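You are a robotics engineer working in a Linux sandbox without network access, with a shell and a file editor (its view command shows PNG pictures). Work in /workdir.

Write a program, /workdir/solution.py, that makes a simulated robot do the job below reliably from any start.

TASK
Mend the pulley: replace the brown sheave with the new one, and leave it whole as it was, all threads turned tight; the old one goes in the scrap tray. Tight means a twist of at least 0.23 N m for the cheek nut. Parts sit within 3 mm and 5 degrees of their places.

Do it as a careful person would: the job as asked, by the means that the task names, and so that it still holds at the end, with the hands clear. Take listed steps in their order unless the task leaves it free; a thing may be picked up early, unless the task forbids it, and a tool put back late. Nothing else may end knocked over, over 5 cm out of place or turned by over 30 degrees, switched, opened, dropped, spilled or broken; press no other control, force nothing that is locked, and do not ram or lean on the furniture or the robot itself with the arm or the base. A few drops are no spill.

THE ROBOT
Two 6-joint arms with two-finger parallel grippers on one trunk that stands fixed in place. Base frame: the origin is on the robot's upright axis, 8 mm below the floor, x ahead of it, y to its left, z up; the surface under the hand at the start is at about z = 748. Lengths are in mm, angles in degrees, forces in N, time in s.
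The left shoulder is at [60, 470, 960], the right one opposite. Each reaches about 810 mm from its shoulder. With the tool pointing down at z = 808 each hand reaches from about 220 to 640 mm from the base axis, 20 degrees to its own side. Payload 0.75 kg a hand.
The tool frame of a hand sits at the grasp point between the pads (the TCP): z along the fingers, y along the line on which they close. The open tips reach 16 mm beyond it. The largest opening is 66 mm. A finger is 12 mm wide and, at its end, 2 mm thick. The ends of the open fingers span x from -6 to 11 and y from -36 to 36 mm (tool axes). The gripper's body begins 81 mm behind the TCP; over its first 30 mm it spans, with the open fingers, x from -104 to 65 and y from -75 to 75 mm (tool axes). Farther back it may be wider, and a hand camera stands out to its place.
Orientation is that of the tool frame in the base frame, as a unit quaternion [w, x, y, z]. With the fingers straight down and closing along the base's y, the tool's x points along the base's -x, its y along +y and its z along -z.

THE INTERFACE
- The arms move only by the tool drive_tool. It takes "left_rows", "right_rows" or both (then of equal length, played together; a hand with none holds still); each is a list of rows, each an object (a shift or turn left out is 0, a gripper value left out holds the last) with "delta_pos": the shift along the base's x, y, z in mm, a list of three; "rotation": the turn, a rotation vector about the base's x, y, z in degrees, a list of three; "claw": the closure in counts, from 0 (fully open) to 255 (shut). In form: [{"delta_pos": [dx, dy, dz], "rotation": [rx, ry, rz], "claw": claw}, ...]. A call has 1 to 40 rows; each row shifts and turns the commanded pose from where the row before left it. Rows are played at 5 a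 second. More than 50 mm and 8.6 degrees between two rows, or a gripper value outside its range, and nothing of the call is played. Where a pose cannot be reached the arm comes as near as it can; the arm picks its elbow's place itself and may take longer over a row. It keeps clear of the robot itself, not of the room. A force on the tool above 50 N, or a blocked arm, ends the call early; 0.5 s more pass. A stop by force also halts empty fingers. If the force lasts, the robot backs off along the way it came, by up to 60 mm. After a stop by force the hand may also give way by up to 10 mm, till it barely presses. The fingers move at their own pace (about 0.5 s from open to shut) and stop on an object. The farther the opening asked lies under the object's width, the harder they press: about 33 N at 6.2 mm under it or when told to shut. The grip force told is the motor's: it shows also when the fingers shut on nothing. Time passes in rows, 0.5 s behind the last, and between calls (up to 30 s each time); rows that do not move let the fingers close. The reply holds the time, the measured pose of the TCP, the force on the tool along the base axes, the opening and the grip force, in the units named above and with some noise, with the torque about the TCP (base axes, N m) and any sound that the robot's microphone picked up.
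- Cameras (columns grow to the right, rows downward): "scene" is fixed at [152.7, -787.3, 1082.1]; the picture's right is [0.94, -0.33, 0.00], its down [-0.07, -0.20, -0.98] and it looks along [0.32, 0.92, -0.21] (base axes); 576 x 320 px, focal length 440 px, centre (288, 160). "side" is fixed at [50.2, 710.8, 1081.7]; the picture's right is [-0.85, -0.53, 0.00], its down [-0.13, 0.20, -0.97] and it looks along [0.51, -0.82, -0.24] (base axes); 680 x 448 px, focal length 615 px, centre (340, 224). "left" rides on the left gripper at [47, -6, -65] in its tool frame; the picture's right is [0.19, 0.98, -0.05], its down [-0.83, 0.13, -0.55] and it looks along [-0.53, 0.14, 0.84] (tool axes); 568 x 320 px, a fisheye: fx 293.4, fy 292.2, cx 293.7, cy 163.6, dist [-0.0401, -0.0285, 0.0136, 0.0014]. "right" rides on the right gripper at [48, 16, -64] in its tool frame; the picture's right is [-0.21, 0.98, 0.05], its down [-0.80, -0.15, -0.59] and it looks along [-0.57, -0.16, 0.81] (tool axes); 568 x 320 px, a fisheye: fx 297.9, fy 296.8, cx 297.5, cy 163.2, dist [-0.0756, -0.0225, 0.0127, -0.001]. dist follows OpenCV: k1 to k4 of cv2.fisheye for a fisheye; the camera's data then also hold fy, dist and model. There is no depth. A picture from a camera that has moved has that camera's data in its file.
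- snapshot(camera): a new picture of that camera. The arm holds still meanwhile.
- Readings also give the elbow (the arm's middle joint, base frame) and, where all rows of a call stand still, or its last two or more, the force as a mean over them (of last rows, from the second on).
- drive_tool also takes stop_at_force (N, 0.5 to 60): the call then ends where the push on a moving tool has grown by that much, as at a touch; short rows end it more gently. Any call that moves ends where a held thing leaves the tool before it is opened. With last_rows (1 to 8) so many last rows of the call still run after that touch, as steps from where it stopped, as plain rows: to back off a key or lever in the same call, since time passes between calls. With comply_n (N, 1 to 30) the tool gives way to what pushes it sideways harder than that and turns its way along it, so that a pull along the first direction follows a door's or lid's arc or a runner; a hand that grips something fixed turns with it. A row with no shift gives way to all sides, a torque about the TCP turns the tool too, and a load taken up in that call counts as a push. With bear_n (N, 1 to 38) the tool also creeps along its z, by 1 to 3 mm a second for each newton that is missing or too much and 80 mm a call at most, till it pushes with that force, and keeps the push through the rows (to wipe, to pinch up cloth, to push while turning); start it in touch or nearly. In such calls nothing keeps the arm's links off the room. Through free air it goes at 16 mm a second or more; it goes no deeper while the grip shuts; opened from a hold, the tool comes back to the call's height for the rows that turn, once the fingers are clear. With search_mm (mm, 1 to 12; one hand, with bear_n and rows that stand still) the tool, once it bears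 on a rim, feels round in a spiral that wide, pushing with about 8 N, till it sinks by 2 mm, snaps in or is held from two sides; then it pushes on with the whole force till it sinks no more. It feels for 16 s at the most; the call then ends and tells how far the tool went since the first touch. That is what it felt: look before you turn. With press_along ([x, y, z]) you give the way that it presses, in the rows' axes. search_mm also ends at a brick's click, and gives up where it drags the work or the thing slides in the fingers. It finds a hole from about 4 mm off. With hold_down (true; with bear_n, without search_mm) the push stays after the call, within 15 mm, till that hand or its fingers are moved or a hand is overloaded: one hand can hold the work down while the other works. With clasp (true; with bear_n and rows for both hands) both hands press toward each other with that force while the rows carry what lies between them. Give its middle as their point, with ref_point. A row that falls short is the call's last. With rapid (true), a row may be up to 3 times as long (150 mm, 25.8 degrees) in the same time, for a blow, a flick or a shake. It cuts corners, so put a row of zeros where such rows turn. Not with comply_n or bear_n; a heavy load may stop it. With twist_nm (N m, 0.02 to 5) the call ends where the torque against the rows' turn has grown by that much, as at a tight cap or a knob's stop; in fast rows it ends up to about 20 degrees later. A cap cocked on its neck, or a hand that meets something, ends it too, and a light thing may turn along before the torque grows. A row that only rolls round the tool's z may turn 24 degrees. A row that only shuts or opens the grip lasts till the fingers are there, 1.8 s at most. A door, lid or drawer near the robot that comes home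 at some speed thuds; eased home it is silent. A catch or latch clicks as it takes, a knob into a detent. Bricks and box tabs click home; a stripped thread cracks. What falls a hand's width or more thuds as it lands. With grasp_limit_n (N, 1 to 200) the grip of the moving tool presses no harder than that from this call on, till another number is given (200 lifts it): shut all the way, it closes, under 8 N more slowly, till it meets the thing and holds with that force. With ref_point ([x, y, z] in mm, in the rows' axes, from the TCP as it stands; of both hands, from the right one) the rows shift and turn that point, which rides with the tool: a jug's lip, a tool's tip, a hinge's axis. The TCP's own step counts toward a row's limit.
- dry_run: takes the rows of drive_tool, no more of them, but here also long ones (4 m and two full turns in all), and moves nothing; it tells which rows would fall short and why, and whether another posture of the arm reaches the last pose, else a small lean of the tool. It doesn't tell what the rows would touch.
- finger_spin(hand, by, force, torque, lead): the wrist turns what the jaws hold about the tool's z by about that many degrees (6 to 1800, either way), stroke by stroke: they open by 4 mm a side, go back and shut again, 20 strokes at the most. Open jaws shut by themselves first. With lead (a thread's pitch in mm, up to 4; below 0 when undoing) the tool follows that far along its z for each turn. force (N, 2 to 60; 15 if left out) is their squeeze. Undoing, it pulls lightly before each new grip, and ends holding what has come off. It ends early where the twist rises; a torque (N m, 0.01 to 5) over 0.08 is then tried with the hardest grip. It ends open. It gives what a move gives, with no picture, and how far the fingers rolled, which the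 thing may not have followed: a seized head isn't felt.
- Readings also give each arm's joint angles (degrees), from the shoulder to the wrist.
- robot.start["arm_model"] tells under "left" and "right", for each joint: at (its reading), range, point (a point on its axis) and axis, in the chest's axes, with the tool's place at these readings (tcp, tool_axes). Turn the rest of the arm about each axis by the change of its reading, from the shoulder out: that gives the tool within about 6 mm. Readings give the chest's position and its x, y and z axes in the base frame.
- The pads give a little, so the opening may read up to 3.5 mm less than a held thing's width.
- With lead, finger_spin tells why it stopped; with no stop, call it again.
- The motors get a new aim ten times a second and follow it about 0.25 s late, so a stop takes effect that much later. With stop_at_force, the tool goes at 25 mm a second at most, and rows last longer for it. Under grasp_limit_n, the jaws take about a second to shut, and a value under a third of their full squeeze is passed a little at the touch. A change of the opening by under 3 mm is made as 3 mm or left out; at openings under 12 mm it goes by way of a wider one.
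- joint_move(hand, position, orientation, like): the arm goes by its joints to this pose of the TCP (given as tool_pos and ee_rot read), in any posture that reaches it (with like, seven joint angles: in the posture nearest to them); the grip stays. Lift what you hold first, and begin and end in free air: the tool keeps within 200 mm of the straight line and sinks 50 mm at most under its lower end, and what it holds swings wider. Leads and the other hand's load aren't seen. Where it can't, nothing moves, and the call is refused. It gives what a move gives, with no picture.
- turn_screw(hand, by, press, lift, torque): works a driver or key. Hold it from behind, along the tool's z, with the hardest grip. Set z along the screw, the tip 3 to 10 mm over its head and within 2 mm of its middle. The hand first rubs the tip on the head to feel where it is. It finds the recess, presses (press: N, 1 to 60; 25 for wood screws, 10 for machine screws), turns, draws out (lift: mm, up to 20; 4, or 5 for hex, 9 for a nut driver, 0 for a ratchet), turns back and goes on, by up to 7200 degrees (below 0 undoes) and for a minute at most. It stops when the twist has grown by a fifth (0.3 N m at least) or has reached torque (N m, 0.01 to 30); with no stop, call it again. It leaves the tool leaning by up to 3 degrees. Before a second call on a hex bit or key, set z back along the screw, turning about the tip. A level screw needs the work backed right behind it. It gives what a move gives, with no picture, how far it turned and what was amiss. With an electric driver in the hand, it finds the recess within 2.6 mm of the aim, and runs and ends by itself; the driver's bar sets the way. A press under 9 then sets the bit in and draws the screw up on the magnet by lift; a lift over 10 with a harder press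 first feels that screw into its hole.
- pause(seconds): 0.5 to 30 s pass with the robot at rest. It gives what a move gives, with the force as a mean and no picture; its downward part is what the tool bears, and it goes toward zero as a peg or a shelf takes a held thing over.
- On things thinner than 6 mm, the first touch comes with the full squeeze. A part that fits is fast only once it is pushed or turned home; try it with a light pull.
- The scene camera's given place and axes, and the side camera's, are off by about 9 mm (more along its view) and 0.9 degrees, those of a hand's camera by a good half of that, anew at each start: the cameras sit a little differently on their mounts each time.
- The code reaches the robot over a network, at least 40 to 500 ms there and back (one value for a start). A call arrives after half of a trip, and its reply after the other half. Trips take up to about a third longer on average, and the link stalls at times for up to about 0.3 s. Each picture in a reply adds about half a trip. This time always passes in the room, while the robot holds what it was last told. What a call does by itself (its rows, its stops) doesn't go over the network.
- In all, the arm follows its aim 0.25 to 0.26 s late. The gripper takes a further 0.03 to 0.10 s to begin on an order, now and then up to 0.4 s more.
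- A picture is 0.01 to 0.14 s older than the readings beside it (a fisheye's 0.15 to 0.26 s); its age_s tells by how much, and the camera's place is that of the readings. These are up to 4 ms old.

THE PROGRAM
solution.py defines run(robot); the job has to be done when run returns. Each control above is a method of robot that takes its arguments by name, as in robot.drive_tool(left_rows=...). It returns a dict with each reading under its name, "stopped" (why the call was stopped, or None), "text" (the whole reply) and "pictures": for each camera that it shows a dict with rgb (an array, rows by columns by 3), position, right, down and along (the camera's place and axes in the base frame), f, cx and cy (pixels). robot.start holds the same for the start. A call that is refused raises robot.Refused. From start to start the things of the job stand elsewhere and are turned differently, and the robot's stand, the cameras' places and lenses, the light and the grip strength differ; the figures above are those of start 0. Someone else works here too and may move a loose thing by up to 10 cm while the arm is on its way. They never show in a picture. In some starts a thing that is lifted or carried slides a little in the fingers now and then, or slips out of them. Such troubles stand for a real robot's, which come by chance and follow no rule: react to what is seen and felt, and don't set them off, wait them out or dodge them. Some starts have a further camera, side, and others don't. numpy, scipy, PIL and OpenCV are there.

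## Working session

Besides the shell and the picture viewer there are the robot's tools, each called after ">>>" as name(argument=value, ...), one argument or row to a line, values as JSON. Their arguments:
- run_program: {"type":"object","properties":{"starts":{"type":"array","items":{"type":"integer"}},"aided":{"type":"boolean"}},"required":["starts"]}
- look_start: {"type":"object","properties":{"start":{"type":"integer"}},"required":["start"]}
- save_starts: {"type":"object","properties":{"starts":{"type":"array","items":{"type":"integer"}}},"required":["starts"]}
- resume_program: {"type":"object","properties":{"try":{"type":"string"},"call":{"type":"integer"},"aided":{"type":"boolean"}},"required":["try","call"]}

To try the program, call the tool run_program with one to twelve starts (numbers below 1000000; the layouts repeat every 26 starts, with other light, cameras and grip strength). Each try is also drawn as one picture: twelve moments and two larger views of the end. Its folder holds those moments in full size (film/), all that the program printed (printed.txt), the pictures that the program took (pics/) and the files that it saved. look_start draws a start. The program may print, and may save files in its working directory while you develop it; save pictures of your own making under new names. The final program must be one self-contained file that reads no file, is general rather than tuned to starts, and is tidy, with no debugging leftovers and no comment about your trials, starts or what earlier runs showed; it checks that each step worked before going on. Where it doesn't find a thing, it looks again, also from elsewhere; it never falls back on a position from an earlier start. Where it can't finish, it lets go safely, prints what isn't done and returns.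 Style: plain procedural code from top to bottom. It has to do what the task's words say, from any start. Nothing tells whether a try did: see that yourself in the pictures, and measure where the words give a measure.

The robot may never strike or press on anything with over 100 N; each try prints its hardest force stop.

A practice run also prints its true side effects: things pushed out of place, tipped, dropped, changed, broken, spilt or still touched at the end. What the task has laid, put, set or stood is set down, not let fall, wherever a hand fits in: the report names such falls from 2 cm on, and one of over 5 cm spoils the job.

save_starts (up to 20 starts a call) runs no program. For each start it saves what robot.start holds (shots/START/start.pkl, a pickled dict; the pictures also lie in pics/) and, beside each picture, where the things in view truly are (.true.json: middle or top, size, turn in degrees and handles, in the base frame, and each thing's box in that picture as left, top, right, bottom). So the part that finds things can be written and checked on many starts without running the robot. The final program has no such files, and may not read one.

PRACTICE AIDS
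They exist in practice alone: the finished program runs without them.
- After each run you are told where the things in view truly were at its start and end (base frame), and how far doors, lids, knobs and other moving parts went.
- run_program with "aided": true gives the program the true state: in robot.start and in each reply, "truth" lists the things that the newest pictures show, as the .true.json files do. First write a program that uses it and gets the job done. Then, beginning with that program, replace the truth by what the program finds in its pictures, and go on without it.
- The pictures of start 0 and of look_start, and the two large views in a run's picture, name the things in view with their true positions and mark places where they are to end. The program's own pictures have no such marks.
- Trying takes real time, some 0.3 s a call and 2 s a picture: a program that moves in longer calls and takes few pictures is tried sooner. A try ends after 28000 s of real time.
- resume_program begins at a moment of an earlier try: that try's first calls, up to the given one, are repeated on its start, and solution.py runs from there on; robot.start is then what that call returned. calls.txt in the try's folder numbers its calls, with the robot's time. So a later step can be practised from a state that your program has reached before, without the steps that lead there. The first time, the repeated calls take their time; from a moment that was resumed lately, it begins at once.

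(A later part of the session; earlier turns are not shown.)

View /workdir/view/a.png

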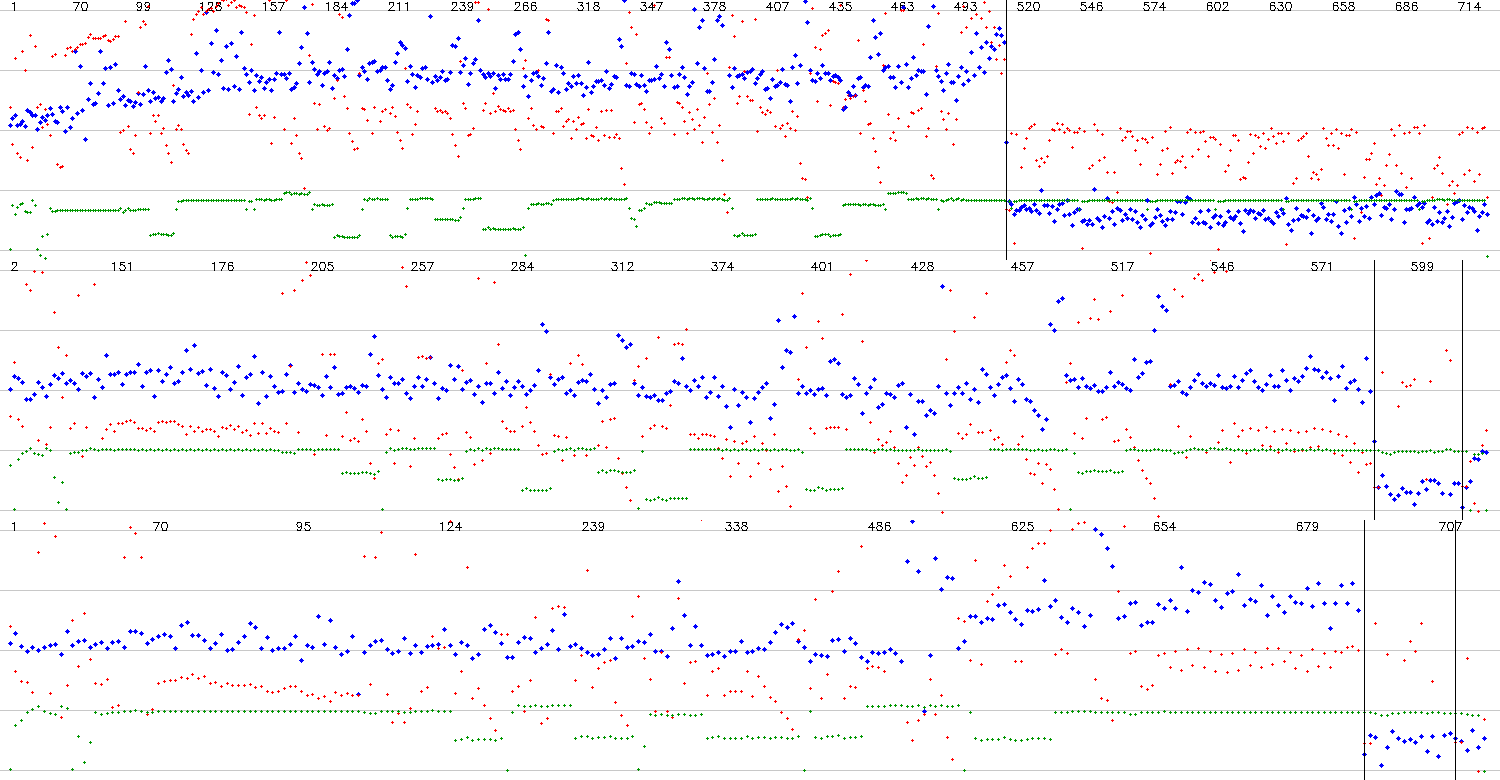

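```bash
cd /workdir && wc -l src/*.py && cat src/a_arm.py
```

```text
  285 src/a_arm.py
  281 src/b_see.py
  138 src/c_cal.py
  231 src/d_parts.py
  206 src/e_hands.py
  119 src/f_nuts.py
   47 src/g_main.py
 1307 total
"""Mend the pulley: take it apart, swap the brown sheave for the new one, build it up again."""
import cv2
import numpy as np
from scipy.ndimage import gaussian_filter1d
from scipy.optimize import least_squares
from scipy.spatial.transform import Rotation

RAD = np.pi / 180
UP = np.array([0.0, 0.0, 1.0])
JOINTS = [0, 1, 3, 4, 5, 6]
PLAY = np.array([0.1, 1.0, 0.42, 0.08, 0.2, 0.06])    # how far a joint trails its aim, degrees
GIVE = np.array([0.3, 0.39, 0.23, 0.4, 0.4, 1.0])     # degrees for each N m
FINE = np.array([0.03, 0.04, 0.05, 0.08, 0.08, 0.3])  # joint errors that are left alone

REACH = 570.0  # from shoulder to wrist; farther out the elbow is too straight to work well
RANGE = 640.0  # from the shoulder's upright to the farthest thing that a leaning hand can take
BENCH = 748.0  # rough height of the bench, until it is measured
SPAN = 80.0    # from the sheaves' post to the eye's post
THREAD = 9.0   # how far a nut rises before it is free
PITCH = 1.5
TWIST = 0.33   # N m at which tightening stops

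# A finger in the tool frame, y counted from half the opening: slices (z, x range, y range) and sharp edges.
FINGER = [(16, (-1.3, 8.5), (0, 2)), (-12, (-11.5, 14.1), (2, 14.2)), (-35, (-20, 19), (4, 26)), (-62, (-30, 25), (4, 50))]
FINGER_EDGES = [((-1.3, -0.1, 16), (8.5, -0.1, 16), 5, (0, 0, 1)), ((-1.3, -0.1, 16), (-11.5, 2.75, -12), 8, (-1, 0, 0)),
                ((-11.5, 2.75, -12), (-19.9, 5.1, -35), 5, (-1, 0, 0)), ((8.5, 2.0, 16), (14.1, 14.2, -12), 9, (1, 0, 0))]
# Distance, swing about the upright, tilt and jaw opening of the views that calibrate an arm.
CALIBRATION_VIEWS = [(160, 0, (0, 0), 30), (85, 10, (0, 14), 66), (80, 80, (0, 0), 66), (85, 155, (10, 0), 40),
                     (150, 100, (15, -10), 40), (80, 0, (14, -14), 20), (140, -70, (10, 12), 20),
                     (80, -150, (0, 0), 50), (70, -70, (0, 0), 50)]
BRIGHT = (0.0, 1.0, 0.0)
YELLOW = (0.4, 0.6, -1.0)
RED = (1.0, -1.0, 0.0)
BROWN = (1.0, 0.0, -1.0)
STEEL = (-1.0, 0.0, 1.0)

W = {}      # what is known about the robot and the work
ARMS = {}


def turn(vector):
    """Rotation matrix of a rotation vector in degrees."""
    return cv2.Rodrigues(np.asarray(vector, float) * RAD)[0]


def turn_of(matrix):
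    """Rotation vector, in degrees, of a rotation matrix."""
    return Rotation.from_matrix(matrix).as_rotvec(degrees=True)


def length(vector):
    return np.linalg.norm(vector, axis=-1)


def unit(vector):
    vector = np.asarray(vector, float)
    return vector / (length(vector)[..., None] + 1e-12)


def bearing(vector):
    return np.arctan2(vector[1], vector[0]) / RAD


def heading(angle):
    return np.array([np.cos(angle * RAD), np.sin(angle * RAD), 0.0])


def wrap(angle, period=360):
    return (angle + period / 2) % period - period / 2


# ---------------------------------------------------------------- the arms

def forward(hand, q):
    """Tool position, tool axes and Jacobian (per degree) at joint angles q."""
    arm = ARMS[hand]
    rot, shift, axes, points = np.eye(3), np.zeros(3), [], []
    for axis, point, angle in zip(arm["axis"], arm["point"], q - arm["at"]):
        axes.append(rot @ axis)
        points.append(rot @ point + shift)
        rot = rot @ turn(axis * angle)
        shift = points[-1] - rot @ point
    pos = rot @ arm["tcp"] + shift
    axes = np.array(axes)
    return pos, rot @ arm["tool"], np.vstack([np.cross(axes, pos - points).T * RAD, axes.T])


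def inverse(hand, pos, rot, q):
    """Joint angles near q that give this tool pose."""
    q = np.array(q, float)
    for _ in range(60):
        p, r, jac = forward(hand, q)
        miss = np.r_[pos - p, turn_of(rot @ r.T)]
        if abs(miss).max() < 0.005:
            break
        step = np.linalg.solve(jac.T @ jac + 1e-4 * np.eye(6), jac.T @ miss)
        q += step * min(1, 15 / (abs(step).max() + 1e-9))
    return q


def sag(hand, q, press=0.0):
    """How far the aim of each joint must lie from its angle to bear the arm's weight and to press down."""
    return forward(hand, q)[2][2] * ([0, 0.13, 0.06, 0, 0.1, 0] - press * GIVE / RAD / 1000)


def take_readings(reply):
    W["reply"] = reply
    for hand, arm in ARMS.items():
        q = np.array(reply[hand + "_joint angles"], float)[JOINTS]
        pos, rot, jac = forward(hand, q)
        jac = jac[:3]
        q = q + jac.T @ np.linalg.solve(jac @ jac.T + np.eye(3), reply[hand + "_tool_pos"] - pos)
        arm["q"] = q
        arm["force"] = np.array(reply.get(hand + "_mean force", reply[hand + "_wrist_force"]), float)
        arm["torque"] = np.array(reply[hand + "_torque"], float)
        arm["opening"] = float(reply[hand + "_opening"])


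def joint_torques(hand):
    """The motors' torques that lie behind the force reading."""
    arm = ARMS[hand]
    _, rot, jac = forward(hand, arm["q"])
    moment = np.cross(-0.2 * rot[:, 2], arm["force"]) + arm["torque"]
    return jac[:3].T @ arm["force"] / RAD / 1000 + jac[3:].T @ moment


def reckon_aim(hand):
    """Work out the commanded pose from the motors' torques, after the robot has set it itself."""
    arm = ARMS[hand]
    arm["aim"] = arm["q"] + sag(hand, arm["q"]) + arm["bias"] - GIVE * joint_torques(hand)
    arm["way"] = np.zeros(6)


def set_up(robot):
    W.clear()
    W["robot"] = robot
    chest = np.array(robot.start["chest position"], float)
    axes = Rotation.from_matrix(np.array(robot.start["chest axes"]).T).as_matrix()
    for hand, model in robot.start["arm_model"].items():
        ARMS[hand] = {
            "at": np.array(model["at"])[JOINTS], "range": np.array(model["range"])[JOINTS],
            "point": np.array(model["point"])[JOINTS] @ axes.T + chest,
            "axis": unit(np.array(model["axis"])[JOINTS]) @ axes.T,
            "tcp": axes @ model["tcp"] + chest,
            "tool": axes @ Rotation.from_matrix(np.array(model["tool_axes"]).T).as_matrix(),
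            "zero": np.zeros(6), "skew": np.zeros(6), "bias": np.zeros(6), "play": PLAY.copy()}
    take_readings(robot.start)
    for hand in ARMS:
        reckon_aim(hand)


def joints(hand):
    """True joint angles: the readings plus the calibrated zero errors."""
    return ARMS[hand]["q"] + ARMS[hand]["zero"]


def tool(hand):
    return forward(hand, joints(hand))[:2]


def claw_for(opening):
    return float(np.clip(255 * (1 - opening / 66), 0, 255))


def play(hand, steps, learn=0.0, press=0.0, **options):
    """Drive through steps: true joint angles, jaw openings, or None for a rest.

    Each joint is led by its friction and by what it takes to press down with so many newtons.
    In free air, a share of what the joints miss is learnt for the next move.
    """
    arm = ARMS[hand]
    before = last = q = arm["q"]
    pos, rot, _ = forward(hand, arm["aim"])
    way, rows = np.zeros(6), []
    for step in steps:
        if np.ndim(step) == 0:
            rows.append({"delta_pos": [0, 0, 0]} if step is None else {"claw": claw_for(step)})
            continue
        q = step - arm["zero"]
        moving = abs(q - last) > FINE
        way = np.where(moving, np.sign(q - last), way)
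        last = np.where(moving, q, last)
        arm["aim"] = q + sag(hand, q, press) + arm["bias"] + way * arm["play"]
        p, r, _ = forward(hand, arm["aim"])
        shift, twist = p - pos, turn_of(r @ rot.T)
        parts = int(max(length(shift) / 48, length(twist) / (25.5 if options.get("rapid") else 8.5))) + 1
        rows += [{"delta_pos": (shift / parts).tolist(), "rotation": (twist / parts).tolist()}] * parts
        pos, rot = p, r
    for first in range(0, len(rows), 40):
        reply = W["robot"].drive_tool(**{hand + "_rows": rows[first:first + 40]}, **options)
        take_readings(reply)
        if reply["stopped"] or any("out of reach" in key for key in reply):
            reckon_aim(hand)
            return reply["stopped"] or "out of reach"
    miss = learn * np.clip(q - arm["q"], -0.7, 0.7) * ((way != 0) | (abs(arm["q"] - before) > FINE))
    share = np.where(way * arm["way"] < 0, 0.4, 0.1)
    wider = np.clip(arm["play"] + share * way * miss, 0.5 * PLAY, 1.6 * PLAY) - arm["play"]
    arm["play"] += wider
    arm["bias"] = np.clip(arm["bias"] + miss - way * wider, -1.2, 1.2)
    arm["way"] = np.where(way != 0, way, arm["way"])
    return None


def posture(hand, pos, rot):
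    """Elbow-up joint angles for a tool pose."""
    arm = ARMS[hand]
    base = arm["point"][0]
    sense = arm["axis"][0][2]
    q = np.array([arm["at"][0], 25, 75, 0, 70, 0.0])
    q[0] += sense * wrap(bearing(pos - base) - bearing(arm["point"][4] - base))
    _, r, jac = forward(hand, q)
    q[5] = turn_of(rot @ r.T) @ jac[3:, 5]
    q = inverse(hand, pos, rot, q)
    q[5] = wrap(q[5])
    return q


def line(hand, start, pos, rot, step=30):
    """Joint angles along a straight line of the TCP from the joint angles start to a pose."""
    end = posture(hand, pos, rot)
    origin = forward(hand, start)[0]
    probe = [forward(hand, start + (end - start) * t)[1] for t in np.linspace(0, 1, 5)]
    swing = 4 * max(length(turn_of(b @ a.T)) for a, b in zip(probe, probe[1:]))
    count = int(max(length(pos - origin) / step, swing / 7.5)) + 1
    path = []
    for t in np.arange(1, count + 1) / count:
        q = start + (end - start) * t
        path.append(inverse(hand, origin + (pos - origin) * t, forward(hand, q)[1], q))
    return path


def move(hand, pos, rot, within=8.0, step=35, opening=None):
    """Go straight to a true tool pose in free air and correct until the TCP is that near."""
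    jaws = [] if opening is None or abs(opening - ARMS[hand]["opening"]) < 3 else [opening]
    for attempt in range(6):
        stopped = play(hand, jaws + line(hand, joints(hand), pos, rot, step) + [None], learn=0.5)
        jaws = []
        p, r = tool(hand)
        near = length((p - pos) * [1, 1, 0.5]) < within * (1 + attempt / 5)
        if stopped or (near and length(turn_of(r @ rot.T)) < 1 + within / 2):
            break
    return stopped


def stretch(hand, pos, rot):
    """How far the wrist lies from the shoulder in a tool pose."""
    return length(pos - 200 * rot[:, 2] - ARMS[hand]["point"][1])


def outward(hand, point):
    return bearing(point - ARMS[hand]["point"][0])


def range_of(hand, points):
    return length((points - ARMS[hand]["point"][0])[..., :2])


def nearest_hand(*points):
    return min(ARMS, key=lambda hand: range_of(hand, np.array(points)).max())


def other_hand(hand):
    return "left" if hand == "right" else "right"


def travel(hand, pos, rot, height, opening=None):
    """Go to a tool pose by a way that keeps the TCP at least that high."""
    here, axes = tool(hand)
    corners = [(np.r_[pos[:2], max(pos[2], height)], rot)]
    if here[2] < height - 5:
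        corners.insert(0, (np.r_[here[:2], height], axes))
    if pos[2] < height - 1:
        corners.append((pos, rot))
    steps, q = [], joints(hand)
    for k, corner in enumerate(corners):
        steps += line(hand, q, *corner, step=35 if length((corner[0] - forward(hand, q)[0])[:2]) > 5 else 20)
        q = steps[-1]
        if opening is not None and k == 0 and abs(opening - ARMS[hand]["opening"]) > 3:
            steps.append(opening)
    return play(hand, steps + [None], learn=0.5)


def grip_axes(yaw, lean=0.0):
    """Tool axes with the fingers leaning toward the bearing yaw and closing across it."""
    return turn([0, 0, yaw]) @ turn([0, 180 - lean, 0])
```

```bash
cd /workdir && cat src/e_hands.py src/f_nuts.py src/g_main.py
```

```text
# ---------------------------------------------------------------- taking and putting

def hand_points(hand, opening):
    """Points on the fingers, the gripper's body and the camera, in the tool frame."""
    slices = np.array([[[x, side * (opening / 2 + y), z] for side in (-1, 1) for x in np.linspace(*xs, 3)
                        for y in np.linspace(*ys, 3)] for z, xs, ys in FINGER])
    body = np.meshgrid(np.linspace(-104, 65, 12), np.linspace(-75, 75, 11), -81)
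    housing = np.stack(np.meshgrid(*[(-20, 0, 20)] * 2, (-20, 8)), -1) + mount(hand)[0]
    return np.vstack([a.reshape(-1, 3) for a in (np.linspace(slices[:-1], slices[1:], 4), np.stack(body, -1), housing)])


def pose_cost(hand, pos, axes, points, blocks):
    """How awkward a tool pose is: by reach, by the wrist's roll and by what the hand comes near."""
    roll = abs(wrap(bearing(-axes[:, 0]) - outward(hand, pos)))
    cost = max(stretch(hand, pos, axes) - REACH, 0) + roll / 25 + max(roll - 150, 0) * 5
    points = pos + points @ axes.T
    for block in blocks:
        cost += 3 * max(5 - np.maximum(gap(block, points), points[:, 2] - block[0][2]).min(), 0)
    return cost


def grip_place(part, pose, axes):
    """Where the TCP has to be to grip a part in this pose with these tool axes."""
    pos, rot = pose
    lowest = (np.array([[-4.3, 0, 17], [5.5, 0, 17]]) @ axes.T @ rot[:, 2]).min()
    return pos + rot @ part["grip"] - axes @ [3, 0, (lowest + part["depth"]) / (axes[:, 2] @ rot[:, 2])]


def plan_grip(hand, part, source, goal):
    """Tool axes with which to grip a part so that both its present pose and its goal are handy."""
    points, blocks = hand_points(hand, part["open"]), obstacles(part)
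    options = []
    for lean in range(0, 31, 3):
        grips = [grip_axes(yaw, lean) for yaw in range(0, 360, part["period"])]
        here, there = np.array([[pose_cost(hand, grip_place(part, pose, pose[1] @ grip), pose[1] @ grip, points, blocks)
                                 for grip in grips] for pose in (source, goal)])
        costs = here + (there if part["period"] == 180 else there.min()) + lean / 2
        options.append((costs.min(), source[1] @ grips[costs.argmin()]))
    return min(options, key=lambda option: option[0])[1]


def carry_pose(part, pos, rot):
    """The tool pose that gives the held part this pose."""
    axes = rot @ part["hold"][1].T
    return pos - axes @ part["hold"][0], axes


def held_pose(part, pos, axes):
    return pos + axes @ part["hold"][0], axes @ part["hold"][1]


def holds(hand, part):
    return abs(ARMS[hand]["opening"] + 1 - part["width"]) < 3


def see_hold(hand, part):
    """Look how the part lies between the fingers; tells whether it is still there."""
    if not holds(hand, part):
        return False
    view = look(hand)
    place, axes = tool_in(view)
    pos, rot = held_pose(part, place, axes)
    fits = [fit([view], part["outline"], pos + rot @ [x, 0, z], rot, [4, 0.5, 2, 0.7, 3, 0.7], reach=8)
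            for x in (0, -3, 3) for z in (0, -4)]
    best = max(fits, key=lambda guess: guess["score"] - length(guess["pos"] - pos) / 50)
    note('hold', part["name"], best["match"], best["seen"], (best["pos"] - pos) @ rot, turn_of(rot.T @ best["rot"]), ARMS[hand]["opening"])  #dev
    if best["match"] > 0.5:
        part["hold"] = (best["pos"] - place) @ axes, axes.T @ best["rot"]
    return True


def rise(hand, step=15):
    pos, axes = tool(hand)
    if pos[2] < W["clear"] - 5:
        play(hand, line(hand, joints(hand), np.r_[pos[:2], W["clear"]], axes, step))


def sink(hand, pos, axes, floor):
    """Go down toward pos in short steps until something bears the hand or it is floor above pos."""
    press = 0.0
    above = tool(hand)[0][2] - pos[2]
    while above > floor and press < 3:
        if play(hand, [posture(hand, pos + (above - 3) * UP, axes)], press=press):
            break
        gain, above = above - (tool(hand)[0][2] - pos[2]), tool(hand)[0][2] - pos[2]
        press = np.clip(press + (3 - gain) / 2.5, -1, 3 if gain < 0.7 else 2.5)
    note('  sink', (tool(hand)[0] - pos).round(1), press)  #dev
    return above


def thread_on(hand, part, pos, axes):
    """Lower a held part over its post, feeling round where it catches; returns how far above pos it stays."""
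    above = sink(hand, pos, axes, -5)
    centre = pos
    for radius in (1.0, 1.8, 2.6, 3.5, 5.0, 2.0, 3.5):
        if above < 2.2 or not holds(hand, part):
            break
        play(hand, [posture(hand, centre + above * UP + radius * heading(a), axes) for a in range(0, 406, 45)], press=2)
        note('  wiggle', radius, (tool(hand)[0] - pos).round(1))  #dev
        if tool(hand)[0][2] - pos[2] < above - 1.5:
            centre = np.r_[tool(hand)[0][:2], pos[2]]
            above = sink(hand, centre, axes, -5)
    return above


def let_go(hand, part, where):
    pos, rot = held_pose(part, *tool(hand))
    part.update(pose=(pos, turn([0, 0, bearing(rot[:, 0])])), where=where if holds(hand, part) else "lost")
    play(hand, [joints(hand), part["open"], None])


def take(hand, part, goal):
    """Pick a part up with a grip that also suits its goal; tells whether it is in the hand."""
    take_turn(hand)
    source = pose_of(part) if part["kind"] != "nut" else part["pose"]
    axes = plan_grip(hand, part, source, goal)
    travel(hand, np.r_[grip_place(part, source, axes)[:2], W["clear"]], axes, W["clear"], part["open"])
    hover = (part["depth"] - min(part["grip"][2], -6) + 12) * UP
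    if part["where"] != "pulley":
        for radius in (20, 8):
            if not see_part(look(hand), part, radius):
                part["where"] = "lost"
                return False
            source = part["pose"]
            if radius > 8:
                axes = plan_grip(hand, part, source, goal)
            yaw = bearing(-axes[:, 0] @ source[1])
            if part["period"] > 15:
                axes = turn(-wrap(yaw, part["period"]) * source[1][:, 2]) @ axes
            if radius > 8:
                travel(hand, grip_place(part, source, axes) + hover + 8 * UP, axes, W["clear"])
    place = grip_place(part, source, axes)
    move(hand, place + hover, axes, 1.0, 12)
    move(hand, place + 4 * UP, axes, 2.0, 7)
    move(hand, place, axes, 0.7, 4)
    miss = tool(hand)[0] - place
    if length(miss) < 3.5:
        play(hand, [13.0 if part["kind"] == "nut" else 0.0, None])
    note('take', part["name"], hand, miss.round(1), ARMS[hand]["opening"], 'lean', np.arccos(-axes[2, 2]) / RAD, 'roll', ARMS[hand]["q"][5])  #dev
    if not holds(hand, part):
        play(hand, [part["open"]])
        return False
    place, axes = tool(hand)
    rot = source[1] @ turn([0, 0, wrap(bearing(-axes[:, 0] @ source[1]), 180)])
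    offset = (source[0] + source[1] @ part["grip"] - place) @ axes * [1, 0, 1] - rot @ part["grip"] @ axes
    part.update(hold=(offset, axes.T @ rot), pose=source, where="hand", hand=hand)
    rise(hand, 6)
    return True


def put(hand, part, goal, where):
    """Carry the held part to its goal and lower it until it rests; tells whether it was set down there."""
    pos, rot = goal
    points, blocks = hand_points(hand, part["open"]), obstacles()
    rot = min((turn([0, 0, yaw]) @ rot for yaw in range(0, 1 if part["kind"] == "cheek" else 360, 10)),
              key=lambda rot: pose_cost(hand, *carry_pose(part, pos, rot), points, blocks))
    entry = {"pulley": W["pulley"][0][2] + 12 + part["height"] - pos[2], "bench": 10, "tray": 26}[where]
    place, axes = carry_pose(part, pos, rot)
    travel(hand, place + (entry + 14) * UP, axes, W["clear"])
    if see_hold(hand, part):
        place, axes = carry_pose(part, pos, rot)
        move(hand, place + (entry + 4) * UP, axes, 0.6 if where == "pulley" else 2.0, 6)
    if not holds(hand, part):
        let_go(hand, part, "lost")
        return False
    above = thread_on(hand, part, place, axes) if where == "pulley" else sink(hand, place, axes, -14)
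    note('put', part["name"], where, above, W["reply"]["clock"])  #dev
    lowest, highest = {"pulley": (-4, 2.2), "bench": (-6, 13), "tray": (-13, 8)}[where]
    if holds(hand, part) and not lowest < above < highest:
        rise(hand, 6)
        return False
    let_go(hand, part, where)
    return part["where"] == where


def goal_of(part, where, hand):
    if where == "tray":
        return W["tray"][0] + (part["height"] - 26) * UP, W["tray"][1]
    if where == "pulley":
        pos, rot = seat_of(part)
        return pos + (THREAD * UP if part["kind"] == "nut" else 0), rot
    if "spot" not in part:
        part["spot"] = free_spot(part, [hand])
    return part["spot"]


def shift(part, aim):
    """Bring a part onto the pulley, onto the bench or into the tray, by way of the bench where one arm can't."""
    for _ in range(10):
        if part["where"] == "lost":
            hunt(part)
        here = pose_of(part)[0] + pose_of(part)[1] @ part["grip"]
        where, goal = aim, goal_of(part, aim, nearest_hand(here))
        there = goal[0] + goal[1] @ part["grip"]
        hand = part["hand"] if part["where"] == "hand" else nearest_hand(here, there)
        if range_of(hand, np.array([here, there])).max() > RANGE:
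            hand = part["hand"] if part["where"] == "hand" else nearest_hand(here)
            where, goal = "bench", free_spot(part, list(ARMS))
        if part["where"] == "pulley":
            check_pulley(hand)
        elif part["where"] != "hand" and where != "bench":
            check_pulley(hand) if where == "pulley" else find_tray()
            goal = goal_of(part, where, hand)
        if (part["where"] == "hand" or take(hand, part, goal)) and put(hand, part, goal, where) and where == aim:
            return
    raise RuntimeError(f"the {part['name']} could not be brought to the {aim}")
# ---------------------------------------------------------------- the nuts

def stroke_plan(hand, nut):
    """The longest stroke that the reach allows, with the outward slant and the lean that it takes."""
    need = range_of(hand, seat_of(nut)[0]) - REACH + 5
    slant = np.clip(need / 3.5, 0, 4)
    need -= 3.5 * slant
    sweep = 240 if need <= 0.5 else 120 if need < 31 else 60
    return sweep, slant, 0 if sweep > 180 else np.arcsin(min(need / 213 / np.cos(sweep / 2 * RAD), 0.45)) / RAD


def nut_grip(hand, nut, height, yaw):
    """The tool pose at this yaw round a nut that stands so high above its seat."""
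    pos, rot = seat_of(nut)
    _, slant, lean = stroke_plan(hand, nut)
    axes = turn(-slant * heading(outward(hand, pos) + 90)) @ grip_axes(yaw, lean)
    return grip_place(nut, (pos + (np.clip(height, 0, THREAD) + 0.7) * UP, rot), axes), axes


def arc(hand, nut, heights, yaws, step=None):
    step = step or (24 if stroke_plan(hand, nut)[0] > 180 else 15)
    count = int(abs(yaws[1] - yaws[0]) / step - 0.01) + 2
    return [posture(hand, *nut_grip(hand, nut, *each))
            for each in zip(np.linspace(*heights, count), np.linspace(*yaws, count))][1:]


def see_nut(hand, nut):
    """How high a nut stands above its seat and the yaw of its flats, or None if it isn't on its stud."""
    view = check_pulley(hand)
    pos, rot = seat_of(nut)
    found = []
    for swing in (-50, 50):
        view = peer(hand, pos, 50, swing, opening=66)
        cheek = fit([view], CHEEK, *W["pulley"], [1, 1, 0.3, 0.01, 0.01, 0.3], BRIGHT, 4)
        seat = cheek["pos"] + cheek["rot"] @ nut["seat"]
        found.append(max((fit([view], HEXAGON, seat + height * UP, turn([0, 0, yaw]), [0.2, 0.2, 3, 0.01, 0.01, 15], reach=5)
                          for height in (0, 3, 6, 9, 12) for yaw in (0, 20, 40)), key=lambda guess: guess["score"]))
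    note('nut', nut["name"], *[(g["match"], g["pos"][2] - pos[2], bearing(g["rot"][:, 0]) % 60) for g in found])  #dev
    tell('cheek nut')  #dev
    best = max(found, key=lambda guess: guess["score"])
    if best["score"] < 0.55:
        return None
    nut["pose"] = np.r_[pos[:2], best["pos"][2]], best["rot"]
    return best["pos"][2] - pos[2], bearing(best["rot"][:, 0])


def straddle(hand, nut, height, yaw):
    pos, axes = nut_grip(hand, nut, height, yaw)
    travel(hand, pos + 22 * UP, axes, W["clear"], 26)
    move(hand, pos + 12 * UP, axes, 1.0, 6)
    move(hand, pos, axes, 0.8, 5)


def undo(nut):
    """Turn a nut until it lies loose on the plain tip of its stud."""
    hand = nearest_hand(seat_of(nut)[0])
    for attempt in range(5):
        seen = see_nut(hand, nut)
        if not seen:
            continue
        height, yaw = seen
        if attempt and height > THREAD - 1:
            return
        sweep = stroke_plan(hand, nut)[0]
        first, last = outward(hand, seat_of(nut)[0]) + np.array([-sweep, sweep]) / 2
        yaw = last - 60 + wrap(yaw - last, 60)
        straddle(hand, nut, height, yaw)
        play(hand, [0.0, None] + arc(hand, nut, (height, height), (yaw, last), 6) + [None])
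        note('broke', joint_torques(hand)[5], ARMS[hand]["opening"], sweep)  #dev
        while height < THREAD + PITCH:
            higher = height + PITCH * sweep / 360
            play(hand, [26.0] + arc(hand, nut, (height, height), (last, first)), learn=0.4, rapid=True)
            play(hand, [14.5] + arc(hand, nut, (height, higher), (first, last)), rapid=True)
            height = higher
        play(hand, [26.0])
    raise RuntimeError(f"the {nut['name']} did not come undone")


def run_down(hand, nut, height, yaw):
    """Spin a nut down with a light grip until it meets the cheek."""
    sweep = stroke_plan(hand, nut)[0]
    last, first = outward(hand, seat_of(nut)[0]) + np.array([-sweep, sweep]) / 2
    yaw = last + 60 + wrap(yaw - last, 60)
    straddle(hand, nut, height, yaw)
    while height > -PITCH:
        lower = height - PITCH * (yaw - last) / 360
        steps = [14.5] + arc(hand, nut, (height, lower), (yaw, last))
        stopped = play(hand, steps, press=1, rapid=True) if lower > 1.5 else play(hand, steps, twist_nm=0.1)
        if lower < 2.5: note('  stroke', lower, stopped, joint_torques(hand)[5], ARMS[hand]["opening"], (tool(hand)[0] - nut_grip(hand, nut, lower, last)[0]).round(1))  #dev
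        height, yaw = lower, first
        if stopped:
            break
        play(hand, [26.0] + arc(hand, nut, (height, height), (last, first)), learn=0.4, rapid=True)
    play(hand, [26.0])


def tighten(nut):
    """Screw a nut down and turn it until the wrist feels more than the twist asked for."""
    hand = nearest_hand(seat_of(nut)[0])
    for attempt in range(8):
        seen = see_nut(hand, nut)
        if not seen:
            continue
        height, yaw = seen
        if height > 1.2:
            run_down(hand, nut, height, yaw)
            continue
        last = outward(hand, seat_of(nut)[0]) - 45
        yaw = last + 75 + wrap(yaw - last - 75, 60)
        straddle(hand, nut, 0, yaw)
        for _ in range(8):
            play(hand, [0.0, None])
            stopped = play(hand, arc(hand, nut, (0, 0), (yaw, yaw - 60), 2), twist_nm=TWIST)
            note('  tight', stopped, joint_torques(hand)[5], ARMS[hand]["opening"], bearing(-tool(hand)[1][:, 0]) - yaw)  #dev
            play(hand, [26.0])
            if stopped:
                return
            play(hand, arc(hand, nut, (0, 0), (yaw - 60, yaw)), rapid=True)
    raise RuntimeError(f"the {nut['name']} is not tight")
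# ---------------------------------------------------------------- the job

def mend():
    if not calibrate():
        raise RuntimeError("the pulley was not found")
    W["parts"] = []
    nuts = [add_part("nut by the eye", "nut", SPAN, 8), add_part("nut over the sheaves", "nut", 0, 8)]
    cheek = W["cheek"] = add_part("upper cheek", "cheek", 0, 0)
    upper = add_part("upper sheave", "sheave", 0, -5)
    divider = add_part("divider", "divider", 0, -25)
    lower = add_part("lower sheave", "sheave", 0, -33)
    new = add_part("new sheave", "sheave", 0, -33)
    new["where"] = "lost"
    survey(new)
    lower["spot"] = free_spot(lower, list(ARMS))
    for part in (cheek, upper, divider, *nuts):
        part["spot"] = free_spot(part, [nearest_hand(seat_of(part)[0] + W["pulley"][1] @ part["grip"])])
    del lower["spot"]
    for nut in nuts:
        mark('undo')  #dev
        undo(nut)
        shift(nut, "bench")
    for part in (cheek, upper, divider):
        mark('off ' + part["name"])  #dev
        shift(part, "bench")
    mark('scrap')  #dev
    shift(lower, "tray")
    for part in (new, divider, upper, cheek):
        mark('on ' + part["name"])  #dev
        shift(part, "pulley")
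    for nut in nuts[::-1]:
        mark('on nut')  #dev
        shift(nut, "pulley")
        tighten(nut)
    mark('end')  #dev
    for nut in nuts: see_nut(nearest_hand(seat_of(nut)[0]), nut)  #dev


def run(robot):
    set_up(robot)
    try:
        mend()
        print("The pulley is mended.")
    except (RuntimeError, robot.Refused) as trouble:
        print(f"Not finished: {trouble}.")
    for hand in ARMS:
        withdraw(hand)
```

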